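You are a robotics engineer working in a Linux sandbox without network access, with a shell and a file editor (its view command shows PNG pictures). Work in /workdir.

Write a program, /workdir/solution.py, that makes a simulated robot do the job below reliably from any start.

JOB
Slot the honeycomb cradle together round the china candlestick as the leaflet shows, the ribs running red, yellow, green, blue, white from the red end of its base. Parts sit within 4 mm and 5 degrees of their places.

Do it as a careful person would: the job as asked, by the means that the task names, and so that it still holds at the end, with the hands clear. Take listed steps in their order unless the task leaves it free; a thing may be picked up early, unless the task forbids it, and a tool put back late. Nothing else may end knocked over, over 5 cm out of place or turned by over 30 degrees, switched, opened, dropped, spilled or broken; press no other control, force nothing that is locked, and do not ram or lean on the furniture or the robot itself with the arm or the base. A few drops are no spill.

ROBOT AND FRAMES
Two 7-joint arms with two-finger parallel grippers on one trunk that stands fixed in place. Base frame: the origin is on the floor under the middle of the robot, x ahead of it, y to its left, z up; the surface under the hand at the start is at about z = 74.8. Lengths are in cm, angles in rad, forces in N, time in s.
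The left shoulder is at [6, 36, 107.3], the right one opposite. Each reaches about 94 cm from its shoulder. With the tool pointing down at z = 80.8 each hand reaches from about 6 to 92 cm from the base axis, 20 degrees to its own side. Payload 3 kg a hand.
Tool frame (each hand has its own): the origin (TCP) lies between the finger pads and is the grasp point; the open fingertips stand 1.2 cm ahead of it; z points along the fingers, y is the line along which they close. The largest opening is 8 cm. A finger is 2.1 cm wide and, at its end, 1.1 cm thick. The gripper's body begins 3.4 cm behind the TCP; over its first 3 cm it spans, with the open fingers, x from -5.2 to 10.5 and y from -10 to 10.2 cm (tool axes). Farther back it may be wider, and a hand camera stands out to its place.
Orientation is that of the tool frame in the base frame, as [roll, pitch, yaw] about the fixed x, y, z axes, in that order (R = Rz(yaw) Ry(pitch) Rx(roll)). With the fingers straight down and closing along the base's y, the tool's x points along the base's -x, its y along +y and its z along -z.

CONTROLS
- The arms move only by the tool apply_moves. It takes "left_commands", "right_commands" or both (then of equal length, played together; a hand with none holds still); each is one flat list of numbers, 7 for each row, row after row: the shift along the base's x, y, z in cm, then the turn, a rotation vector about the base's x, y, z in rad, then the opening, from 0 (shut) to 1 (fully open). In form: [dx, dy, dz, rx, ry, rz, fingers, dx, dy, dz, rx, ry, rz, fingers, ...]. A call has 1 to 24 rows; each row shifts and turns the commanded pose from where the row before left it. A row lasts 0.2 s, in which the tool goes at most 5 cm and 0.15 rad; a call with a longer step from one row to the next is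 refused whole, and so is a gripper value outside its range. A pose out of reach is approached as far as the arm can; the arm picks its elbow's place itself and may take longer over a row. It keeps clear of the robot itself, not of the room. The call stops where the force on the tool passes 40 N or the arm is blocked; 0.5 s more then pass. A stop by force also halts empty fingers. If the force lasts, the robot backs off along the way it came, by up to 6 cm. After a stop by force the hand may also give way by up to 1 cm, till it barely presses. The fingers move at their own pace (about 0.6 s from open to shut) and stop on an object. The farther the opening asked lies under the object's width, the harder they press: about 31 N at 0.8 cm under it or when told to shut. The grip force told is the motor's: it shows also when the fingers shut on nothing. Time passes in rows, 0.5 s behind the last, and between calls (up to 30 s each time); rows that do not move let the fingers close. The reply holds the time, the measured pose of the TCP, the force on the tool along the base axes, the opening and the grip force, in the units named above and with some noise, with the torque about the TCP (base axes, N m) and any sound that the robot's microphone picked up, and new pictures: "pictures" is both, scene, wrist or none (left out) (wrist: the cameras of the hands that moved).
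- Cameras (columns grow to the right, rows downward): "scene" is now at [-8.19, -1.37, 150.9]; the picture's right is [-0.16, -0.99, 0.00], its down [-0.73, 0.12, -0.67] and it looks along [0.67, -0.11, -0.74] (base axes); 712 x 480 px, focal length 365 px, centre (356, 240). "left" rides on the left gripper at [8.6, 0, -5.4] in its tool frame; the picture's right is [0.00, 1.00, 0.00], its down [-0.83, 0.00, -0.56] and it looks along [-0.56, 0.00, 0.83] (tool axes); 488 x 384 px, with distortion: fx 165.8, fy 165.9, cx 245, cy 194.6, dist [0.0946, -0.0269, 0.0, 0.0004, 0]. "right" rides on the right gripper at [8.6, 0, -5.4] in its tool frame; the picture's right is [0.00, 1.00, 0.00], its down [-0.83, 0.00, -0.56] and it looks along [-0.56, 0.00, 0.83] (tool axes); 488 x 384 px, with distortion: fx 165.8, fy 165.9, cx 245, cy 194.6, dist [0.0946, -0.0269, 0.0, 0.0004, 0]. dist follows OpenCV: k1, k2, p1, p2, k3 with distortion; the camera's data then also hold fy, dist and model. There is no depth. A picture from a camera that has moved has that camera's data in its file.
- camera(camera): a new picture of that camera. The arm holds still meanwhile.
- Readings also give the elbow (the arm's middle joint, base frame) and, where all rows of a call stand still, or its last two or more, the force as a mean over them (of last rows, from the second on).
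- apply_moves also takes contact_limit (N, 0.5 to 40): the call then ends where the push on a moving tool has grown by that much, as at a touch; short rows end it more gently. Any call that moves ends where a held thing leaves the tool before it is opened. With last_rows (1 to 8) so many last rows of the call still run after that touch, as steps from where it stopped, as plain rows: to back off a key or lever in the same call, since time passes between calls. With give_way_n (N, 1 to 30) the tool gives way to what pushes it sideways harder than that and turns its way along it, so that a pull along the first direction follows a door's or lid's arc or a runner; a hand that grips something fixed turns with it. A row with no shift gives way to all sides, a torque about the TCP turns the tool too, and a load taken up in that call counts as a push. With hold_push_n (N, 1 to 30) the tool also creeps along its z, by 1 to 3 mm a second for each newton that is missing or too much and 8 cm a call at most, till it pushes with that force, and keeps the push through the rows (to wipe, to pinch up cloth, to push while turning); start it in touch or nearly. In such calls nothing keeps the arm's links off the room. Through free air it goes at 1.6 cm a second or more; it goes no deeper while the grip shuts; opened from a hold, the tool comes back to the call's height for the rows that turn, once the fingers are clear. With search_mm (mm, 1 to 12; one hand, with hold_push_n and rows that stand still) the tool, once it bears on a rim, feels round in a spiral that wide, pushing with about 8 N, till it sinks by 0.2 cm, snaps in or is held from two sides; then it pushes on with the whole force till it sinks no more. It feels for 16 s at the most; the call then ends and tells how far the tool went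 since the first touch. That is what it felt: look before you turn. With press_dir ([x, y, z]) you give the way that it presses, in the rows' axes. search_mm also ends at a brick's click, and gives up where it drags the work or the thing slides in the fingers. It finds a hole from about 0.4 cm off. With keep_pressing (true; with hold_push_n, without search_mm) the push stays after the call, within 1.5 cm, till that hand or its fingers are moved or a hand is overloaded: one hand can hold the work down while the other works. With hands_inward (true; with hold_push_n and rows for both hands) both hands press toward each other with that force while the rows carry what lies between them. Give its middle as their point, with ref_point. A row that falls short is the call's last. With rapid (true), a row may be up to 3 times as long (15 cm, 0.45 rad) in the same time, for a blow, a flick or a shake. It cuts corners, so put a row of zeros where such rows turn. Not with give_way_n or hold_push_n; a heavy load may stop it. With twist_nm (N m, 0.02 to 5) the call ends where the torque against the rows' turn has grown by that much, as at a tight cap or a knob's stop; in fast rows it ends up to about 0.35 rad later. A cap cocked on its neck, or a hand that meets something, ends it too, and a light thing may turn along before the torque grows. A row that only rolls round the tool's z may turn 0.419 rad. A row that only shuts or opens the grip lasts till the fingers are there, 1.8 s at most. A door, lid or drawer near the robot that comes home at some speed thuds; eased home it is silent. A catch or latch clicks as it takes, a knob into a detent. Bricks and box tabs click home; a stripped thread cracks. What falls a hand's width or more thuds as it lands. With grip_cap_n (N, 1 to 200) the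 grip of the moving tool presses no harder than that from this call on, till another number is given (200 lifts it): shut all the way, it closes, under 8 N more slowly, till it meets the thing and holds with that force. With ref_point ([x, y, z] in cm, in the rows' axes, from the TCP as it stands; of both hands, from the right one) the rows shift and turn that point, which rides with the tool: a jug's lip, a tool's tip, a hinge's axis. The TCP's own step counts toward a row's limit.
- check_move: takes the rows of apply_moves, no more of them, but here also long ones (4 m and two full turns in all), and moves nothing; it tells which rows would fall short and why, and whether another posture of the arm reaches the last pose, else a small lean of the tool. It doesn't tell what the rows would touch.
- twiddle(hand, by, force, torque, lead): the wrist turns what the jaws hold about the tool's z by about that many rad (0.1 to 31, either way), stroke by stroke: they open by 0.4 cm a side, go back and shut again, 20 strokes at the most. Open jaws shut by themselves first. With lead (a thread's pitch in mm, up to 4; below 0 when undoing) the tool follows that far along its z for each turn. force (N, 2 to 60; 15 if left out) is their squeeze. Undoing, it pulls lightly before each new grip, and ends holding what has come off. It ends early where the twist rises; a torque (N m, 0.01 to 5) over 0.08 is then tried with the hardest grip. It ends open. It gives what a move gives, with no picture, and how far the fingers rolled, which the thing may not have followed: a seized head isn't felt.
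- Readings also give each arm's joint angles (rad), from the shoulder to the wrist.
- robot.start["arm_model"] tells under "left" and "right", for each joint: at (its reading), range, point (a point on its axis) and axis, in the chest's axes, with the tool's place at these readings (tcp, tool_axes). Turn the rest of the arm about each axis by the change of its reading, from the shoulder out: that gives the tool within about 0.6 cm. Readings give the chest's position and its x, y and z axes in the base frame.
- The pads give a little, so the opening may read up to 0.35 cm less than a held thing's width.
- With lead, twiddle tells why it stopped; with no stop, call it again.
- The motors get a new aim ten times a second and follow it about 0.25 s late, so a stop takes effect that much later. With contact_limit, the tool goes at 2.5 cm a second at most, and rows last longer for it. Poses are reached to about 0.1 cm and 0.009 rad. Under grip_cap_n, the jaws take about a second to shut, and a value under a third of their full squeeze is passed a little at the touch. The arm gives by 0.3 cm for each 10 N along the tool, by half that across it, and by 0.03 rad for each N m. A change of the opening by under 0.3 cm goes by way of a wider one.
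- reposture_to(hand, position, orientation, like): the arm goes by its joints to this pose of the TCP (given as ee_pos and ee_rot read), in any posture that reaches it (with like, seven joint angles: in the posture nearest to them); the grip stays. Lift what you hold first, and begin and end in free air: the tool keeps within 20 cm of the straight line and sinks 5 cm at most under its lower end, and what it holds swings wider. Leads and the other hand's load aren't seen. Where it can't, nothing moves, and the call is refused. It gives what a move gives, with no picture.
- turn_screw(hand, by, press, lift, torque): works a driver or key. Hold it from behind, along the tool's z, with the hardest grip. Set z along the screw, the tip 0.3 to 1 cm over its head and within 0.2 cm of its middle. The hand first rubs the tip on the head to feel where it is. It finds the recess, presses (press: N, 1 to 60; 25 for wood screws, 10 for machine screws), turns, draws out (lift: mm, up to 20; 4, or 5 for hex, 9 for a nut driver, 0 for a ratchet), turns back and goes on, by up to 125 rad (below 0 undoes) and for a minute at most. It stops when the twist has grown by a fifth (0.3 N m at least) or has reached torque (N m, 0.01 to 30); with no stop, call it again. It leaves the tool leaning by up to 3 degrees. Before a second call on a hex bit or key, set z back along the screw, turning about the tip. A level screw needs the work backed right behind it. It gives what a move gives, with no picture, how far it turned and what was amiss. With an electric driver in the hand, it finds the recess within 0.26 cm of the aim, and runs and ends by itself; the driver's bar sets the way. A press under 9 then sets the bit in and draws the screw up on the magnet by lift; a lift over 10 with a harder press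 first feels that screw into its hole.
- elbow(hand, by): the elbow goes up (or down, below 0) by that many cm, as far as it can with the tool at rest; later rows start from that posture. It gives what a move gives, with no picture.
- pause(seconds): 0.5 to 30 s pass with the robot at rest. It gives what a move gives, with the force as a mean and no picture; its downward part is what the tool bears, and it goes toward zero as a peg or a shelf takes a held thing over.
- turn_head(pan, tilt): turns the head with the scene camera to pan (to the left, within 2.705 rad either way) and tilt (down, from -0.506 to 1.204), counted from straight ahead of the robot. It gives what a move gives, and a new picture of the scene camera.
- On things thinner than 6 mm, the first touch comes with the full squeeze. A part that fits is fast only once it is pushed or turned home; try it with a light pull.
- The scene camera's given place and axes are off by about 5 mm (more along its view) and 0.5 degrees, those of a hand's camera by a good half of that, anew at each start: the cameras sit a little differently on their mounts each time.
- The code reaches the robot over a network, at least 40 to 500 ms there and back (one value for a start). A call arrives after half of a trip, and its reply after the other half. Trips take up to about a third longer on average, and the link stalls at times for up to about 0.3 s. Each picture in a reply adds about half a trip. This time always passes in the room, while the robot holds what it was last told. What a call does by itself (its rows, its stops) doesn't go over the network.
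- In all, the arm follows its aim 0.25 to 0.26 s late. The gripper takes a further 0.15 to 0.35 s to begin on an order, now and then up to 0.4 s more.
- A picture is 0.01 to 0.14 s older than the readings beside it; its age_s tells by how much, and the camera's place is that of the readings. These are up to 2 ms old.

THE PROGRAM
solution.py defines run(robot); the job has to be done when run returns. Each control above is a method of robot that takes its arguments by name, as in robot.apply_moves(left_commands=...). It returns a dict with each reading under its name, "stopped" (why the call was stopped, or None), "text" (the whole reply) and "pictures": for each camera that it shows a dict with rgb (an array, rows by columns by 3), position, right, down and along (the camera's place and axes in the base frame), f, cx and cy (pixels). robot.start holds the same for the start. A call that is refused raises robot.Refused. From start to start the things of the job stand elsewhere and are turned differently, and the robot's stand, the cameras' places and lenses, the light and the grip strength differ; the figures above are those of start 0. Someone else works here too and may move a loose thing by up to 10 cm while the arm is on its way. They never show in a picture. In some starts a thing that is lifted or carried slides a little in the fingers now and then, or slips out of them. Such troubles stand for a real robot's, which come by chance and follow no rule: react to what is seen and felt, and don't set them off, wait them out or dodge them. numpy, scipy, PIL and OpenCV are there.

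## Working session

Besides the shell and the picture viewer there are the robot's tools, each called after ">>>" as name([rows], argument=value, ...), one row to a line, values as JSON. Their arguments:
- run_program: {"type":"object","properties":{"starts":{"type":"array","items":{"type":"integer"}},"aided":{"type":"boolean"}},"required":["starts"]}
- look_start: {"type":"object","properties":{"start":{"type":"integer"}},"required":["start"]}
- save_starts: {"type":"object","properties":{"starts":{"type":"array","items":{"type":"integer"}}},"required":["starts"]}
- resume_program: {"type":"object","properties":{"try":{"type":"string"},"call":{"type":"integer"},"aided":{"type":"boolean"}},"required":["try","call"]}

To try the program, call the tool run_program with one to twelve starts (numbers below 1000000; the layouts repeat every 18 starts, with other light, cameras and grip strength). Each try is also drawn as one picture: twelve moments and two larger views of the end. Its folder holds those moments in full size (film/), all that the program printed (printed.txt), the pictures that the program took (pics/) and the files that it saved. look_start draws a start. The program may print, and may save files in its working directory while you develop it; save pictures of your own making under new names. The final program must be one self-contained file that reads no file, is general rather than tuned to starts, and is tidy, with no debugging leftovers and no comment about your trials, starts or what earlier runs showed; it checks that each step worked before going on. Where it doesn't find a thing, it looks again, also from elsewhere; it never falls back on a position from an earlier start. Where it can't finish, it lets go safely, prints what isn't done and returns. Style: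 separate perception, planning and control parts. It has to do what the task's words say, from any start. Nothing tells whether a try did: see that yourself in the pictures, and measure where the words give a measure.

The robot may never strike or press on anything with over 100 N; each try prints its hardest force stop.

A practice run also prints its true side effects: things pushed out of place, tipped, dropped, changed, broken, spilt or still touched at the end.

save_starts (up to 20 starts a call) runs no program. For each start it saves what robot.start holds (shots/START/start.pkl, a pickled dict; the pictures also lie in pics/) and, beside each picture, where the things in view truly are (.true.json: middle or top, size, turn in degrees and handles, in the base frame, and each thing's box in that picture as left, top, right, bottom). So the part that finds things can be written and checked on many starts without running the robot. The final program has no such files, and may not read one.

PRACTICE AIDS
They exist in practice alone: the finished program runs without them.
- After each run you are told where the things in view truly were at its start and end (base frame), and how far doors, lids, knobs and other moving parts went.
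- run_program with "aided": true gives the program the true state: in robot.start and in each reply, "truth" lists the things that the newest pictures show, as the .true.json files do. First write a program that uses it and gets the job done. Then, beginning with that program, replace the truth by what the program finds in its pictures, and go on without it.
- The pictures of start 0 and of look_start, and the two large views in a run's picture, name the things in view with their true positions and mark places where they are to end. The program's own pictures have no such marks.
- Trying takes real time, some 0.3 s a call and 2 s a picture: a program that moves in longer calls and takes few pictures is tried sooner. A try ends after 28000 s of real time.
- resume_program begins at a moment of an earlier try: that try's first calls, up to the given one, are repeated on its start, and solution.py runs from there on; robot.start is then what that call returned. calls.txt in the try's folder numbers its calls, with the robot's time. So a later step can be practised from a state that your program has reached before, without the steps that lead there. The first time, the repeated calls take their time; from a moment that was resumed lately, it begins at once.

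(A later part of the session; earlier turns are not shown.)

```bash
cd /workdir && ls -la . src dev runs && wc -l src/*.py dev/job7.py dev/recorder.py dev/plantest.py && cat src/a_head.py src/b_kit.py
```

```text
.:
total 68
drwxr-xr-x  9 agent agent  4096 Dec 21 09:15 .
drwxr-xr-x 22 root  root   4096 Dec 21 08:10 ..
drwxr-xr-x  2 agent agent  4096 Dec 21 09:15 dev
drwxr-xr-x  2 agent agent  4096 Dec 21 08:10 pics
drwxr-xr-x 14 agent agent  4096 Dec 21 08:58 runs
drwxr-xr-x 20 agent agent  4096 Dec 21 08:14 shots
-rw-r--r--  1 agent agent 29309 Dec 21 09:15 solution.py
drwxr-xr-x  2 agent agent  4096 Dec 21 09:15 src
drwxr-xr-x  3 agent agent  4096 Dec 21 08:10 start0
drwxr-xr-x  2 agent agent  4096 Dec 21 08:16 v

dev:
total 84
drwxr-xr-x 2 agent agent 4096 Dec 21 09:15 .
drwxr-xr-x 9 agent agent 4096 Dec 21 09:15 ..
-rw-r--r-- 1 agent agent 1082 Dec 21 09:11 board.py
-rw-r--r-- 1 agent agent  176 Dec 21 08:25 cal0_left.npy
-rw-r--r-- 1 agent agent  176 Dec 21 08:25 cal0_right.npy
-rw-r--r-- 1 agent agent 5365 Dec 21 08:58 exp6.py
-rw-r--r-- 1 agent agent 7500 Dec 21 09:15 job7.py
-rw-r--r-- 1 agent agent 1596 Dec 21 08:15 lib0.py
-rw-r--r-- 1 agent agent 2848 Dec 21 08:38 lib1.py
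-rw-r--r-- 1 agent agent 3713 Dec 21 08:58 lib2.py
-rw-r--r-- 1 agent agent 1903 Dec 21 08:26 ortho.py
-rw-r--r-- 1 agent agent 1682 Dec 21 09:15 plantest.py
-rw-r--r-- 1 agent agent 1688 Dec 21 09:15 recorder.py
-rw-r--r-- 1 agent agent 2841 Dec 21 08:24 sfm.py
-rw-r--r-- 1 agent agent 1001 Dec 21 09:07 shelf.py
-rw-r--r-- 1 agent agent  802 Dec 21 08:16 show.py
-rw-r--r-- 1 agent agent 1231 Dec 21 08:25 t1.py
-rw-r--r-- 1 agent agent  515 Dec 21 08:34 t2.py
-rw-r--r-- 1 agent agent  454 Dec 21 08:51 tl.py

runs:
total 56
drwxr-xr-x 14 agent agent 4096 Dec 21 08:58 .
drwxr-xr-x  9 agent agent 4096 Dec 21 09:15 ..
drwxr-xr-x  4 agent agent 4096 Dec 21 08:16 002_start0
drwxr-xr-x  4 agent agent 4096 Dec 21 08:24 003_start0
drwxr-xr-x  4 agent agent 4096 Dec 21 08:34 004_start0
drwxr-xr-x  4 agent agent 4096 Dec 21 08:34 004_start18
drwxr-xr-x  4 agent agent 4096 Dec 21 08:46 005_start10
drwxr-xr-x  4 agent agent 4096 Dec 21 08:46 005_start13
drwxr-xr-x  4 agent agent 4096 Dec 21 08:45 005_start17
drwxr-xr-x  4 agent agent 4096 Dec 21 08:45 005_start5
drwxr-xr-x  4 agent agent 4096 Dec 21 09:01 006_start1
drwxr-xr-x  4 agent agent 4096 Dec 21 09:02 006_start17
drwxr-xr-x  4 agent agent 4096 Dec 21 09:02 006_start2
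drwxr-xr-x  4 agent agent 4096 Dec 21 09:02 006_start5

src:
total 32
drwxr-xr-x 2 agent agent 4096 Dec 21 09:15 .
drwxr-xr-x 9 agent agent 4096 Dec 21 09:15 ..
-rw-r--r-- 1 agent agent 3256 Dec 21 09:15 a_head.py
-rw-r--r-- 1 agent agent 3336 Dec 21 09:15 b_kit.py
-rw-r--r-- 1 agent agent 9523 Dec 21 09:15 d_plan.py
-rw-r--r-- 1 agent agent 4006 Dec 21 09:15 e_control.py
  103 src/a_head.py
   75 src/b_kit.py
  191 src/d_plan.py
   85 src/e_control.py
  122 dev/job7.py
   29 dev/recorder.py
   23 dev/plantest.py
  628 total
"""Slot the honeycomb cradle together round the china candlestick.

Lengths are in cm and angles in degrees unless a name says otherwise.  A pose is a 4 x 4 matrix in the
robot's base frame.  The file has five sections: geometry, the kit, perception, planning and control,
followed by the job that ties them together.
"""
import itertools
from dataclasses import dataclass, field

import cv2
import numpy as np
from scipy import ndimage
from scipy.optimize import least_squares
from scipy.spatial.transform import Rotation

HANDS = ("left", "right")
SIDE = {"left": 1, "right": -1}


class GiveUp(Exception):
    """The job cannot be carried on."""


# ======================================================================================================
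# Geometry
# ======================================================================================================

def shift(x=0.0, y=0.0, z=0.0):
    pose = np.eye(4)
    pose[:3, 3] = x, y, z
    return pose


def turn(axis, degrees):
    pose = np.eye(4)
    pose[:3, :3] = Rotation.from_euler(axis, degrees, degrees=True).as_matrix()
    return pose


def make_pose(position, rotation):
    pose = shift(*position)
    pose[:3, :3] = rotation
    return pose


def inverse(pose):
    return make_pose(-pose[:3, :3].T @ pose[:3, 3], pose[:3, :3].T)


def apply(pose, points):
    return np.asarray(points, float) @ pose[:3, :3].T + pose[:3, 3]


def raised(pose, height):
    return shift(z=height) @ pose


def rotvec(rotation):
    return Rotation.from_matrix(rotation).as_rotvec()


def matrix(vector):
    return Rotation.from_rotvec(vector).as_matrix()


def unit(vectors):
    return vectors / np.maximum(np.linalg.norm(vectors, axis=-1, keepdims=True), 1e-9)


def heading(vector):
    return np.degrees(np.arctan2(vector[1], vector[0]))


DOWN = turn("y", 180)  # fingers straight down, closing along y, the camera on the robot's side


def boxes(pose, spans):
    """Boxes given as (x0, x1, y0, y1, z0, z1) in a frame, as rows of centre, half sizes and axes."""
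    spans = np.reshape(np.asarray(spans, float), (-1, 3, 2))
    axes = np.tile(pose[:3, :3].T.ravel(), (len(spans), 1))
    return np.hstack([apply(pose, spans.mean(2)), np.diff(spans)[..., 0] / 2, axes])


def gap(first, second, far=3.0):
    """The least clearance between two sets of boxes, below zero where they overlap, at most far."""
    if not len(first) or not len(second):
        return far
    bounds = [np.einsum("ni,nij->nj", b[:, 3:6], np.abs(b[:, 6:]).reshape(-1, 3, 3)) for b in (first, second)]
    apart = np.abs(first[:, None, :3] - second[:, :3]) - bounds[0][:, None] - bounds[1]
    i, j = np.nonzero(apart.max(2) < far)
    if not len(i):
        return far
    a, b = first[i], second[j]
    axes_a, axes_b = a[:, 6:].reshape(-1, 3, 3), b[:, 6:].reshape(-1, 3, 3)
    crossed = unit(np.cross(axes_a[:, :, None], axes_b[:, None]).reshape(-1, 9, 3))
    normals = np.concatenate([axes_a, axes_b, crossed], 1)
    clear = np.abs(normals @ (a[:, :3] - b[:, :3])[..., None])
    for box, axes in ((a, axes_a), (b, axes_b)):
        clear -= np.abs(normals @ axes.transpose(0, 2, 1)) @ box[:, 3:6, None]
    clear[np.linalg.norm(normals, axis=2) < 0.5] = -np.inf
    return min(far, clear.max(1).min())


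# ======================================================================================================
# The kit: shapes of the parts and their places in the cradle
# ======================================================================================================
# The cradle's frame lies in the middle of the base's top, x from the red end to the white end, z up.
# A board's frame lies in the middle of its lower edge, x along it, y across it, z up.
# The candlestick's frame lies in the middle of its axis, x from the foot to the socket.

COLOURS = ("red", "yellow", "green", "blue", "white")
STATIONS = (-9.0, -4.5, 0.0, 4.5, 9.0)
BOARD = {"wall": (13.3, 9.2), "lower": (7.5, 5.0), "upper": (7.5, 5.2), "rail": (11.2, 3.6)}  # half length, height
BENCH_LEVEL, RACK_LEVEL = -2.3, -1.5  # heights from the base's top
STICK_PROFILE = np.array([
    (-11.5, 2.0), (-11.2, 2.08), (-10.3, 1.65), (-9.0, 1.9), (-7.0, 2.5), (-4.8, 2.9), (-2.0, 2.5), (0.0, 2.05),
    (2.0, 1.5), (4.0, 1.13), (6.0, 0.92), (8.3, 0.8), (9.5, 0.9), (10.5, 1.45), (11.5, 1.55)])


@dataclass(eq=False)
class Part:
    kind: str
    colour: str = ""
    pose: np.ndarray = None
    seated: bool = False

    @property
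    def name(self):
        names = {"wall": "side wall", "lower": "lower rib", "upper": "upper rib", "rail": "top rail",
                 "stick": "candlestick"}
        return f"{self.colour} {names[self.kind]}".strip()

    def solid(self, pose=None):
        """Boxes that enclose the part."""
        pose = self.pose if pose is None else pose
        if self.kind == "stick":
            return boxes(pose, [(a, b, -r, r, -r, r) for a, b, r in
                                ((-11.5, -8.5, 2.1), (-8.5, -1.0, 2.9), (-1.0, 3.0, 2.3), (3.0, 11.5, 1.55))])
        half, height = BOARD[self.kind]
        return boxes(pose, (-half, half, -0.5, 0.5, 0, height))


def seats(kind, colour=""):
    """The places of this kind of part in the cradle's frame."""
    if kind == "wall":
        return [shift(y=5.0), shift(y=-5.0)]
    if kind == "rail":
        return [shift(y=2.8, z=8.0), shift(y=-2.8, z=8.0)]
    if kind == "stick":
        return [shift(z=5.0)]
    return [shift(STATIONS[COLOURS.index(colour)], 0, 5.0 if kind == "upper" else 0.0) @ turn("z", 90)]


@dataclass
class Bench:
    """What is known of the work place."""
    cradle: np.ndarray = None
    parts: list = field(default_factory=list)
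    fixtures: list = field(default_factory=list)

    @property
    def level(self):
        return self.cradle[2, 3]

    def spot(self, ahead, left, up):
        """A point counted from the base's middle, along the robot's axes."""
        return self.cradle[:3, 3] + (ahead, left, up)

    def obstacles(self, without=None):
        """Boxes of all that stands on the bench.  The space beside the bench's rear part counts as taken."""
        room = boxes(shift(*self.cradle[:3, 3]), [
            (-16, 60, -43, 43, -8, BENCH_LEVEL), (2, 60, 44, 90, -8, 70), (2, 60, -90, -50, -8, 70)])
        base = boxes(self.cradle, [(-16.5, 16.5, -10.5, 10.5, BENCH_LEVEL, 0), (10.8, 13.8, -6, 6, 0, 1.5),
                                   (-13.8, -10.8, -6, 6, 0, 1.5)])
        parts = [p.solid() for p in self.parts if p is not without and p.pose is not None]
        return np.vstack([room, base, *self.fixtures, *parts])
```

```bash
cd /workdir && cat src/d_plan.py src/e_control.py
```

```text
# ======================================================================================================
# Planning
# ======================================================================================================

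SHOULDER = {hand: np.array([6.0, 36.0 * side, 107.3]) for hand, side in SIDE.items()}
ARM_LENGTH = 71.3  # shoulder to wrist, a little short of the stretched arm
HAND_BODY = [(-2.0, 2.0, -8.4, 7.0, -3.4, -2.3), (-3.1, 3.1, -8.4, 7.0, -3.4, -2.7),
             (-3.5, 3.5, -10.2, 10.2, -4.0, -3.35), (-4.5, 4.5, -10.2, 10.2, -12.6, -4.0),
             (-5.3, -4.0, -3.0, 3.0, -9.0, -4.4), (6.5, 10.5, -2.3, 2.3, -9.0, -4.5),
             (0.0, 9.0, -2.3, 2.3, -13.0, -6.8), (-5.0, 5.0, -5.0, 5.0, -28.0, -12.6)]
SLACK = 0.8  # how much wider than a part the fingers stand when they pass over it


def wrist_centre(hand, tool):
    root = tool[:3, 3] - 20.7 * tool[:3, 2]
    inward = SHOULDER[hand] - root
    return root + 8.8 * unit(inward - tool[:3, 2] * (inward @ tool[:3, 2]))


def stretch(hand, tool):
    return np.linalg.norm(wrist_centre(hand, tool) - SHOULDER[hand])


def split_yaw(hand, tool):
    """The tool's turn about the vertical, counted the way the wrist takes to it, and the tilt that remains."""
    x, y, z, w = Rotation.from_matrix(tool[:3, :3] @ DOWN[:3, :3].T).as_quat()
    yaw = 2 * np.degrees(np.arctan2(z, w))
    middle = heading(tool[:3, 3] - SHOULDER[hand]) - 45 * SIDE[hand]
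    yaw = middle + (yaw - middle + 180) % 360 - 180
    return yaw, rotvec((turn("z", -yaw) @ tool @ DOWN.T)[:3, :3])


def reachable(hand, tool):
    middle = heading(tool[:3, 3] - SHOULDER[hand]) - 45 * SIDE[hand]
    return stretch(hand, tool) < ARM_LENGTH and abs(split_yaw(hand, tool)[0] - middle) < 158


def pulled_in(hand, tool, spare=1.0):
    """The pose drawn toward the shoulder till the arm has some length to spare."""
    for _ in range(60):
        if stretch(hand, tool) < ARM_LENGTH - spare:
            break
        tool = shift(*0.7 * unit(SHOULDER[hand][:2] - tool[:2, 3])) @ tool
    return tool


def between(hand, start, end, step=4.5, step_degrees=8.0):
    """Poses from start to end along a straight line, turning the way that the wrist allows."""
    (yaw_a, tilt_a), (yaw_b, tilt_b) = split_yaw(hand, start), split_yaw(hand, end)
    angle = np.hypot(yaw_b - yaw_a, np.degrees(np.linalg.norm(tilt_b - tilt_a)))
    count = int(max(1, np.ceil(np.linalg.norm(end[:3, 3] - start[:3, 3]) / step), np.ceil(angle / step_degrees)))
    return [make_pose(start[:3, 3] + t * (end[:3, 3] - start[:3, 3]),
                      turn("z", yaw_a + t * (yaw_b - yaw_a))[:3, :3] @ matrix(tilt_a + t * (tilt_b - tilt_a))
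                      @ DOWN[:3, :3]) for t in np.arange(1, count + 1) / count]


def follow(hand, start, waypoints, step=4.5, step_degrees=8.0):
    return [pose for a, b in zip([start, *waypoints], waypoints) for pose in between(hand, a, b, step, step_degrees)]


def finger_boxes(tool, opening):
    inner = opening / 2
    return boxes(tool, [(-wide, wide, *sorted((side * inner, side * (inner + thick))), back, front)
                        for side in (1, -1)
                        for wide, thick, back, front in ((1.1, 1.1, -0.4, 1.2), (1.2, 2.1, -3.4, -0.39))])


def hand_boxes(hand, tool, opening):
    wrist = boxes(shift(*wrist_centre(hand, tool)), (-6.5, 6.5, -6.5, 6.5, -6, 6))
    return np.vstack([finger_boxes(tool, opening), boxes(tool, HAND_BODY), wrist])


def route(hand, start, end, bench, opening, load=None, grasp=None):
    """Waypoints up from start, across and down to end that keep the hand and its load clear, or None."""
    obstacles = bench.obstacles(without=load)

    def swept(poses):
        held = [load.solid(pose @ inverse(grasp)) for pose in poses] if load else []
        return np.vstack([hand_boxes(hand, pose, opening) for pose in poses] + held)

    def lifted(pose, height):
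        return raised(pose, max(0.0, height - pose[2, 3]))

    hubs = [None] + [bench.spot(ahead, left * SIDE[hand], 0) for ahead, left in ((-2, 12), (-12, 20), (4, 0))]
    for rise, hub in itertools.product((8, 11, 14, 17, 20, 23, 27), hubs):
        first, last = lifted(start, bench.level + rise), lifted(end, bench.level + rise)
        middle = [] if hub is None else [
            make_pose((*hub[:2], max(first[2, 3], last[2, 3])), pose[:3, :3]) for pose in (first, last)]
        poses = [first] + follow(hand, first, [*middle, last], 3.0, 12.0)
        if max(stretch(hand, pose) for pose in poses[1:]) > ARM_LENGTH + 0.5:
            continue
        if gap(swept(poses[1:]), obstacles) > min(1.5, gap(swept([last]), obstacles[:3]) - 0.1) and (
                gap(swept([first]), obstacles[3:]) > 1.5 or rise > 20):
            return [first, *middle, last, end]
    return None


@dataclass
class Transfer:
    """One way to take a part from where it is to a goal."""
    hand: str
    grasp: np.ndarray    # the tool in the part's frame
    source: np.ndarray   # the part when the fingers have shut on it
    goal: np.ndarray     # the part when it is let go
    opening: float
    cost: float

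    @property
    def pick(self):
        return self.source @ self.grasp

    @property
    def place(self):
        return self.goal @ self.grasp


def board_grasps(kind):
    """Grasps on a board's upper edge as (tool in the board's frame, cost), from good to poor."""
    half, height = BOARD[kind]
    spots = {"wall": (2.25, 6.75, 11.4), "lower": (4.2, half - 0.25), "upper": (0.0, 4.5, half - 0.25),
             "rail": (0.0, 2.6, 5.5, 8.0, half - 0.6)}[kind]
    for along in sorted({sign * a for a in spots for sign in (1, -1)}):
        outward = np.sign(along)
        for tilt in (0, 10, 22, 35, 50) if abs(along) > 4.3 else (0,):
            for flip, depth in itertools.product((0, 180), (0.8, 0.25, 0.1, -0.1)):
                if depth < 0.25 and tilt == 0:
                    continue
                tool = shift(along, 0, height - depth) @ turn("y", outward * tilt) @ turn("z", flip) @ DOWN
                camera_outside = tilt > 0 and tool[2, 0] < 0
                yield tool, 0.25 * abs(along) + 0.05 * tilt + 1.5 * (0.8 - depth) + 0.6 * camera_outside


def stick_grasps():
    """Grasps across the candlestick's flank: near its balance point, and slim enough to pass between the walls."""
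    for flip in (0, 180):
        yield shift(0.2, 0, 0.5) @ turn("z", flip) @ DOWN, 0.0


def transfers(part, goals, bench, hands=HANDS):
    """All ways to take the part to one of the goals that fit the arms and the room, the best first."""
    obstacles = bench.obstacles(without=part)
    is_stick = part.kind == "stick"
    width = 4.5 if is_stick else 1.0
    in_rack = part.pose[2, 3] > bench.level + (BENCH_LEVEL + RACK_LEVEL) / 2
    leans = (0,) if is_stick else (0, 4, 7, 10, 13) if in_rack else (0, 6, 12, 20, 30)
    ends = [(goal @ turn("z", spin) @ turn("x", lean), 0.5 * abs(lean) + 0.01 * k) for k, goal in enumerate(goals)
            for spin in ((0,) if is_stick else (0, 180)) for lean in ((0, 2.5, -2.5) if part.kind == "wall" else (0,))]
    found = []
    for grasp, grasp_cost in stick_grasps() if is_stick else board_grasps(part.kind):
        if gap(boxes(grasp, HAND_BODY), part.solid(np.eye(4))) < (-0.7 if is_stick else 0.3):
            continue
        for hand in hands:
            places = []
            for goal, cost in ends:
                tool = goal @ grasp
                if reachable(hand, tool) and reachable(hand, raised(tool, 10)):
                    clear = 1.0 if is_stick else gap(hand_boxes(hand, tool, width + SLACK), obstacles)
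                    if clear > 0.05:
                        places.append((goal, cost + pose_cost(hand, tool, clear)))
            for lean in sorted({sign * a for a in leans for sign in (1, -1)}) if places else ():
                source = part.pose @ turn("x", lean)
                tool = source @ grasp
                sway = np.sin(np.radians(abs(lean))) * (grasp[2, 3] + 0.5)
                opening = width + SLACK + 2 * sway + 0.8 * is_stick
                if not (reachable(hand, tool) and stretch(hand, source @ shift(z=12) @ grasp) < ARM_LENGTH + 0.3):
                    continue
                passing = [hand_boxes(hand, raised(tool, up), opening) for up in (0, 3, 6, 10)]
                clear = gap(np.vstack(passing + [part.solid(source @ shift(z=2))]), obstacles)
                if clear < 0.05:
                    continue
                cost = grasp_cost + 0.22 * abs(lean) + pose_cost(hand, tool, clear)
                for goal, place_cost in places:
                    spin = abs(split_yaw(hand, tool)[0] - split_yaw(hand, goal @ grasp)[0])
                    found.append(Transfer(hand, grasp, source, goal, opening, cost + place_cost + 0.006 * spin))
    return sorted(found, key=lambda t: t.cost)


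def pose_cost(hand, tool, clear):
    """Tight places, a stretched arm and a wrist turned far round all count against a pose."""
    middle = heading(tool[:3, 3] - SHOULDER[hand]) - 45 * SIDE[hand]
    wound = max(0.0, abs(split_yaw(hand, tool)[0] - middle) - 125)
    reach = stretch(hand, tool)
    return 1.0 * max(0.0, 0.8 - clear) + 0.5 * max(0.0, reach - 69.5) + 0.02 * reach + 0.02 * wound


def looking_at(point, yaw, back, up, aside=0.0, tilt=0.0):
    """The tool pose that puts its camera behind and above a point, facing it along yaw."""
    camera = shift(*point) @ turn("z", yaw) @ shift(-back, aside, up) @ turn("y", -tilt) @ DOWN
    return camera @ shift(-8.6, 0, 5.4)


# ======================================================================================================
# Control
# ======================================================================================================

class Arms:
    """Moves the hands between poses and keeps the newest readings."""

    def __init__(self, robot):
        self.robot = robot
        self.state = dict(robot.start)
        self.opening = {hand: 8.0 for hand in HANDS}

    def pose(self, hand):
        return make_pose(self.state[f"{hand}_ee_pos"],
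                         Rotation.from_euler("xyz", self.state[f"{hand}_ee_rot"]).as_matrix())

    def width(self, hand):
        return self.state[f"{hand}_grip_width"]

    def _rows(self, hand, poses):
        """Rows through the poses.  Steps too small for the arm to take are carried over to the next row."""
        rows, at = [], self.pose(hand)
        for pose in poses:
            step, spin = pose[:3, 3] - at[:3, 3], rotvec(pose[:3, :3] @ at[:3, :3].T)
            step *= np.linalg.norm(step) > 0.055
            spin *= np.linalg.norm(spin) > 0.0055
            rows.append([*step, *spin, self.opening[hand] / 8])
            at = make_pose(at[:3, 3] + step, matrix(spin) @ at[:3, :3])
        return rows

    def _still(self, hand, count):
        return [[0.0] * 6 + [self.opening[hand] / 8]] * count

    def _play(self, hand, rows, picture=False, **options):
        """Runs the rows and tells whether all of them ran."""
        for first in range(0, len(rows), 24):
            if picture and first + 24 >= len(rows):
                options["pictures"] = "wrist"
            commands = [float(value) for row in rows[first:first + 24] for value in row]
            self.state.update(self.robot.apply_moves(**{f"{hand}_commands": commands}, **options))
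            if self.state["stopped"]:
                return False
        return True

    def can_follow(self, hand, waypoints):
        rows = self._rows(hand, follow(hand, self.pose(hand), waypoints, 200.0, 80.0))[:24]
        try:
            reply = self.robot.check_move(**{f"{hand}_commands": [float(v) for row in rows for v in row]})
        except self.robot.Refused:
            return False
        return "fall short" not in reply["text"]

    def move(self, hand, waypoints, step=4.5, opening=None):
        """Goes through free air and tells whether the hand arrived."""
        if opening is not None:
            self.opening[hand] = min(8.0, opening)
        rows = self._rows(hand, follow(hand, self.pose(hand), waypoints, step)) + self._still(hand, 1)
        return self._play(hand, rows) and np.linalg.norm(self.pose(hand)[:3, 3] - waypoints[-1][:3, 3]) < 1.0

    def align(self, hand, goal):
        """Takes out the last millimetre.  A small turn is made as a larger one there and back."""
        for _ in range(2):
            at = self.pose(hand)
            off, spin = goal[:3, 3] - at[:3, 3], rotvec(goal[:3, :3] @ at[:3, :3].T)
            if np.linalg.norm(off[:2]) < 0.06 and abs(off[2]) < 0.15 and np.linalg.norm(spin) < 0.004:
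                return
            detour = [make_pose(at[:3, 3], matrix(-0.007 * unit(spin)) @ at[:3, :3])]
            poses = (detour if 0.003 < np.linalg.norm(spin) < 0.006 else []) + between(hand, at, goal, 1.0)
            self._play(hand, self._rows(hand, poses) + self._still(hand, 2))

    def feel(self, hand, goal, limit, step=0.4):
        """Goes slowly to the goal, or to where something pushes back.  Returns the way that is left."""
        rows = self._rows(hand, between(hand, self.pose(hand), goal, step))
        self._play(hand, rows, contact_limit=limit)
        return np.linalg.norm(goal[:3, 3] - self.pose(hand)[:3, 3])

    def grip(self, hand, opening, **options):
        self.opening[hand] = min(8.0, opening)
        self._play(hand, self._still(hand, 3), **options)
        return self.width(hand)

    def picture(self, camera):
        return self.robot.camera(camera=camera)["pictures"][camera]
```

```bash
cd /workdir && cat dev/recorder.py dev/job7.py dev/plantest.py
```

```text
# ---------------------------------------------------------------- development recorder
import pickle, sys
class Recorder:
    def __init__(s, robot):
        s.r = robot; s.Refused = robot.Refused; s.log = []; s.tag = ''; s.start = robot.start
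        s.truth = robot.start.get('truth'); s.n = 0; s.keep('start', {}, robot.start); s.last = {}
    def keep(s, name, args, o):
        e = {k: v for k, v in o.items() if k != 'pictures'}
        e['pictures'] = {c: dict(p, rgb=cv2.imencode('.png', p['rgb'])[1]) for c, p in (o.get('pictures') or {}).items()}
        if o.get('truth') is not None: s.truth = o['truth']
        s.log.append(dict(call=name, args=args, tag=s.tag, reply=e))
    def __getattr__(s, name):
        def call(**args):
            s.n += 1
            try: o = getattr(s.r, name)(**args)
            except s.Refused as e:
                print('   REFUSED', name, e); raise
            s.keep(name, args, o)
            if name == 'apply_moves':
                h = 'left' if 'left_commands' in args else 'right'
                extra = [l for l in o['text'].split('\n') if not l.startswith(('left', 'right', 'time', 'chest', 'head'))]
                print(f"  #{s.n} {o['time_s']:.1f} {h[0]} {s.tag} n{len(args[h+'_commands'])//7}", o[h+'_ee_pos'], 'F', o.get(h+'_mean force', o[h+'_ft_force']), o[h+'_ft_torque'], 'w', o[h+'_grip_width'], o[h+'_gripper_force'], 'q', np.round(o[h+'_joint angles'][3:], 1), ' '.join(extra)[:200])
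            if name == 'check_move' and 'fall short' in o['text']: print('   check', o['text'][:160].replace('\n', ' '))
            return o
        return call
    def save(s):
        pickle.dump(s.log, open('log.pkl', 'wb'))
KIND={'wall':'wall','lower':'lower','upper':'upper','rail':'rail','candlestick':'stick'}
def truth_pose(t):
    c=t['centre']
    if 'cand' in t['name']: return shift(*c)@turn('z',-90)
    return shift(c[0],c[1],t['foot_top_z'][0])@turn('z',t['yaw'])
def kind_of(t):
    for k,v in KIND.items():
        if k in t['name']: return v,(t['name'].split('-')[0] if 'taped' in t['name'] else '')
    return None
def run(robot):
    np.set_printoptions(suppress=True,linewidth=200,precision=2)
    rec=Recorder(robot)
    try: work(rec)
    finally: rec.save()
def work(rec):
    arms=Arms(rec); bench=Bench()
    def nearest(part,pose):
        L=[t for t in rec.truth if kind_of(t)==(part.kind,part.colour)]
        c=apply(pose,[0,0,0 if part.kind=='stick' else BOARD[part.kind][1]/2])
        return (min(L,key=lambda t:np.linalg.norm(t['centre']-c)) if L else None),c
    def report(word,part,pose):
        t,c=nearest(part,pose)
        if t is None: print('  ',word,'unseen'); return 0
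        d=np.array(t['centre'])-c
        print('  ',word,part.name,'off',d,'yaw',t['yaw'],round(heading(pose[:3,0])),'tilt',t['tilt'],'z',t['foot_top_z'],'!!!' if np.linalg.norm(d)>0.25 else '')
        return np.linalg.norm(d)
    def pic(c,tag): rec.tag=tag; return arms.picture(c)
    g=[t for t in rec.truth if t['name']=='cradle base'][0]['centre']
    bench.cradle=shift(g[0],g[1],76.3)@turn('z',-90)
    def park(h):
        rec.tag='park'
        return go(h,shift(*bench.spot(-12,31*SIDE[h],24))@turn('z',-65*SIDE[h])@turn('y',-15)@DOWN,8)
    def go(h,pose,opening=None,load=None,grasp=None,step=4.5):
        way=route(h,arms.pose(h),pose,bench,max(arms.opening[h],opening or 0),load,grasp)
        if way is None: print('   NO ROUTE'); return False
        return arms.move(h,way,step,opening)
    for h in HANDS:
        p=arms.pose(h); rec.tag='aside'
        arms.move(h,[shift(p[0,3],bench.spot(0,32*SIDE[h],0)[1],max(p[2,3],103))@DOWN,shift(*bench.spot(-12,32*SIDE[h],26))@DOWN])
    pic('scene','scene')
    for t in rec.truth:
        if kind_of(t): bench.parts.append(Part(*kind_of(t),truth_pose(t)))
    print(len(bench.parts),'parts')
    bench.fixtures.append(boxes(shift(*bench.spot(23,-16,BENCH_LEVEL))@turn('y',20),(0,2,-22,22,0,27)))
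    for h in ('right','left'):
        s=SIDE[h]; arms.grip(h,8)
        for point,yaw,back,up,tilt in (((-2,28,3),0,6,18,0),((14,25,4),0,9,19,0),((12,12,2),-70,12,21,0),((3,4,0),-25,9,20,0),((0,2,0),0,2,22,-25),((8,24,3),40,9,19,0)):
            rec.tag='survey'
            go(h,pulled_in(h,looking_at(bench.spot(point[0],s*point[1],point[2]),s*yaw,back,up,0,tilt)))
            pic(h,'survey')
        park(h)
    def inspect(h,part,tag,pose=None):
        top=apply(part.pose if pose is None else pose,[0,0,2.9 if part.kind=='stick' else BOARD[part.kind][1]])
        for aside in (-4,4):
            for up in (13,16,19):
                M=looking_at(top,0,7,up,aside)
                M[1,3]=np.clip(M[1,3],*(bench.cradle[1,3]+np.array([-36,30])))
                M=pulled_in(h,M)
                if gap(hand_boxes(h,M,8),bench.obstacles())>1.5: break
            rec.tag=tag; go(h,M,8); pic(h,tag)
    def do(part,goals):
        print('=====',part.name)
        for attempt in range(3):
            t,c=nearest(part,part.pose)
            if report('before',part,part.pose)>0.25 and t: 
                part.pose=truth_pose(t)
            if t and part.kind!='stick' and t['tilt']>10: print('FALLEN'); return
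            options=transfers(part,goals,bench); plan=None; tried=0
            for o in options:
                if o.hand not in work.free: 
                    park('left' if o.hand=='right' else 'right'); work.free={o.hand}
                a=route(o.hand,arms.pose(o.hand),raised(o.pick,3),bench,8)
                out=o.source@shift(z=2.5)@o.grasp
                b=route(o.hand,out,raised(o.place,2.5),bench,1,part,o.grasp)
                if not a or not b: print('   no route',bool(a),bool(b)); continue
                tried+=1
                if arms.can_follow(o.hand,a+[o.pick,out]+b+[o.place]): plan=o; break
                if tried>25: break
            if plan is None: print('NO PLAN',len(options)); return
            h=plan.hand; G=plan.grasp; other='left' if h=='right' else 'right'
            print('   plan',h,'of',len(options),'at',G[:3,3],'z',G[:3,2],'yaw',round(split_yaw(h,plan.pick)[0]),round(split_yaw(h,plan.place)[0]),'lean',np.degrees(plan.source[:2,2]),np.degrees(plan.goal[:2,2]),'cost',round(plan.cost,1),'stretch',round(stretch(h,plan.pick),1),round(stretch(h,plan.place),1))
            inspect(h,part,'inspect')
            rec.tag='pre'; go(h,raised(plan.pick,3.0+2*(part.kind=='stick')),plan.opening); arms.align(h,raised(plan.pick,3.0+2*(part.kind=='stick'))); pic(h,'pre')
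            if report('pre',part,part.pose)>0.4: arms.move(h,[raised(arms.pose(h),6)]); continue
            rec.tag='down'; left=arms.feel(h,plan.pick,5,0.5); print('   left',round(left,2))
            rec.tag='grip'; w=arms.grip(h,0); pic(h,'held'); report('held',part,arms.pose(h)@inverse(G))
            rec.tag='lift'; arms.move(h,[out],0.7); pic(h,'lifted'); report('lifted',part,arms.pose(h)@inverse(G))
            rise={'wall':1.5,'lower':7.2,'upper':4.2,'rail':2.2,'stick':7.1}[part.kind]+0.8
            if part.kind=='lower': rise=10
            hover=raised(plan.place,rise)
            rec.tag='carry'; go(h,hover,None,part,G,2.5 if part.kind=='stick' else 4); arms.align(h,hover)
            pic(h,'hover'); pic(other,'watch'); 
            off=report('hover',part,arms.pose(h)@inverse(G))
            if off>0.25: pic('scene','trouble')
            if arms.width(h)<0.5:
                print('LOST'); arms.move(h,[raised(arms.pose(h),6)],opening=8); pic(h,'trouble'); pic('scene','trouble'); print([t for t in rec.truth if kind_of(t)==(part.kind,part.colour)])
                t,c=nearest(part,plan.goal); part.pose=truth_pose(t); continue
            place=plan.place
            if off>0.25:
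                t,c=nearest(part,arms.pose(h)@inverse(G)); d=np.array(t['centre'])-c
                place=shift(*-d)@place; arms.move(h,[raised(place,rise+1)]); arms.align(h,raised(place,rise+1))
            rec.tag='insert'; left=arms.feel(h,raised(place,-0.3),6); print('   above seat',round(arms.pose(h)[2,3]-place[2,3],2))
            pic(h,'in'); report('in',part,arms.pose(h)@inverse(G))
            rec.tag='release'; arms.grip(h,arms.width(h)+(0.45 if part.kind=='stick' else SLACK+0.1))
            rec.tag='clear'; arms.move(h,[raised(arms.pose(h),rise+2)],1.5)
            goal=min(goals,key=lambda g:np.linalg.norm(g[:3,3]-plan.goal[:3,3]))
            part.pose=goal; part.seated=True
            inspect(h,part,'verify'); off=report('RESULT',part,goal); work.results.append((part.name,round(off,2)))
            return goal
    work.free={'left','right'}; work.results=[]
    for kind in ('wall','lower','stick','upper','rail'):
        parts=[p for p in bench.parts if p.kind==kind]
        if kind in ('wall','rail'):
            goals=[bench.cradle@s for s in seats(kind)]
            for p in sorted(parts,key=lambda p:p.pose[0,3]):
                g=do(p,goals[:1]); goals=goals[1:]
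        else:
            for p in sorted(parts,key=lambda p:COLOURS.index(p.colour) if p.colour else 0):
                do(p,[bench.cradle@s for s in seats(kind,p.colour)])
    for h in HANDS: park(h)
    pic('scene','end')
    print('\n'*2500, [r for r in work.results if r[1]>0.25], len(work.results))
import sys,pickle,json,time; sys.path.insert(0,'.')
from solution import *
np.set_printoptions(suppress=True,linewidth=200,precision=2)
for k in map(int,sys.argv[1:]):
    tr={}
    for c in ('scene','left','right'):
        for t in json.load(open(f'shots/{k}/pics/000_{c}.true.json')): tr[(t['name'],tuple(t['centre']))]=t
    tr=list(tr.values()); bench=Bench()
    g=[t for t in tr if t['name']=='cradle base'][0]['centre']; bench.cradle=shift(g[0],g[1],76.3)@turn('z',-90)
    bench.parts=[Part(*kind_of(t),truth_pose(t)) for t in tr if kind_of(t)]
    bench.fixtures.append(boxes(shift(*bench.spot(23,-16,BENCH_LEVEL))@turn('y',20),(0,2,-22,22,0,27)))
    print('START',k,g,len(bench.parts))
    for kind in ('wall','lower','stick','upper','rail'):
        parts=sorted([p for p in bench.parts if p.kind==kind],key=lambda p:COLOURS.index(p.colour) if p.colour else p.pose[0,3])
        for i,p in enumerate(parts):
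            goal=bench.cradle@seats(kind,p.colour)[i if kind in('wall','rail') else 0]
            t0=time.time(); o=transfers(p,[goal],bench); t1=time.time()
            if o:
                plan=o[0];h=plan.hand;G=plan.grasp
                b=route(h,plan.source@shift(z=2.5)@G,raised(plan.place,2.5),bench,1,p,G)
                print('  ',p.name,h,'of',len(o),'at',G[:3,3],'z',G[:3,2],'yaw',round(split_yaw(h,plan.pick)[0]),round(split_yaw(h,plan.place)[0]),'lean',np.degrees(plan.source[:2,2]),np.degrees(plan.goal[:2,2]),'cost',round(plan.cost,1),'str',round(stretch(h,plan.pick),1),round(stretch(h,plan.place),1),'t %.1f %.1f'%(t1-t0,time.time()-t1),b and (len(b),round(b[0][2,3],1)))
            else: print('  ',p.name,'NONE')
            p.pose=goal
```

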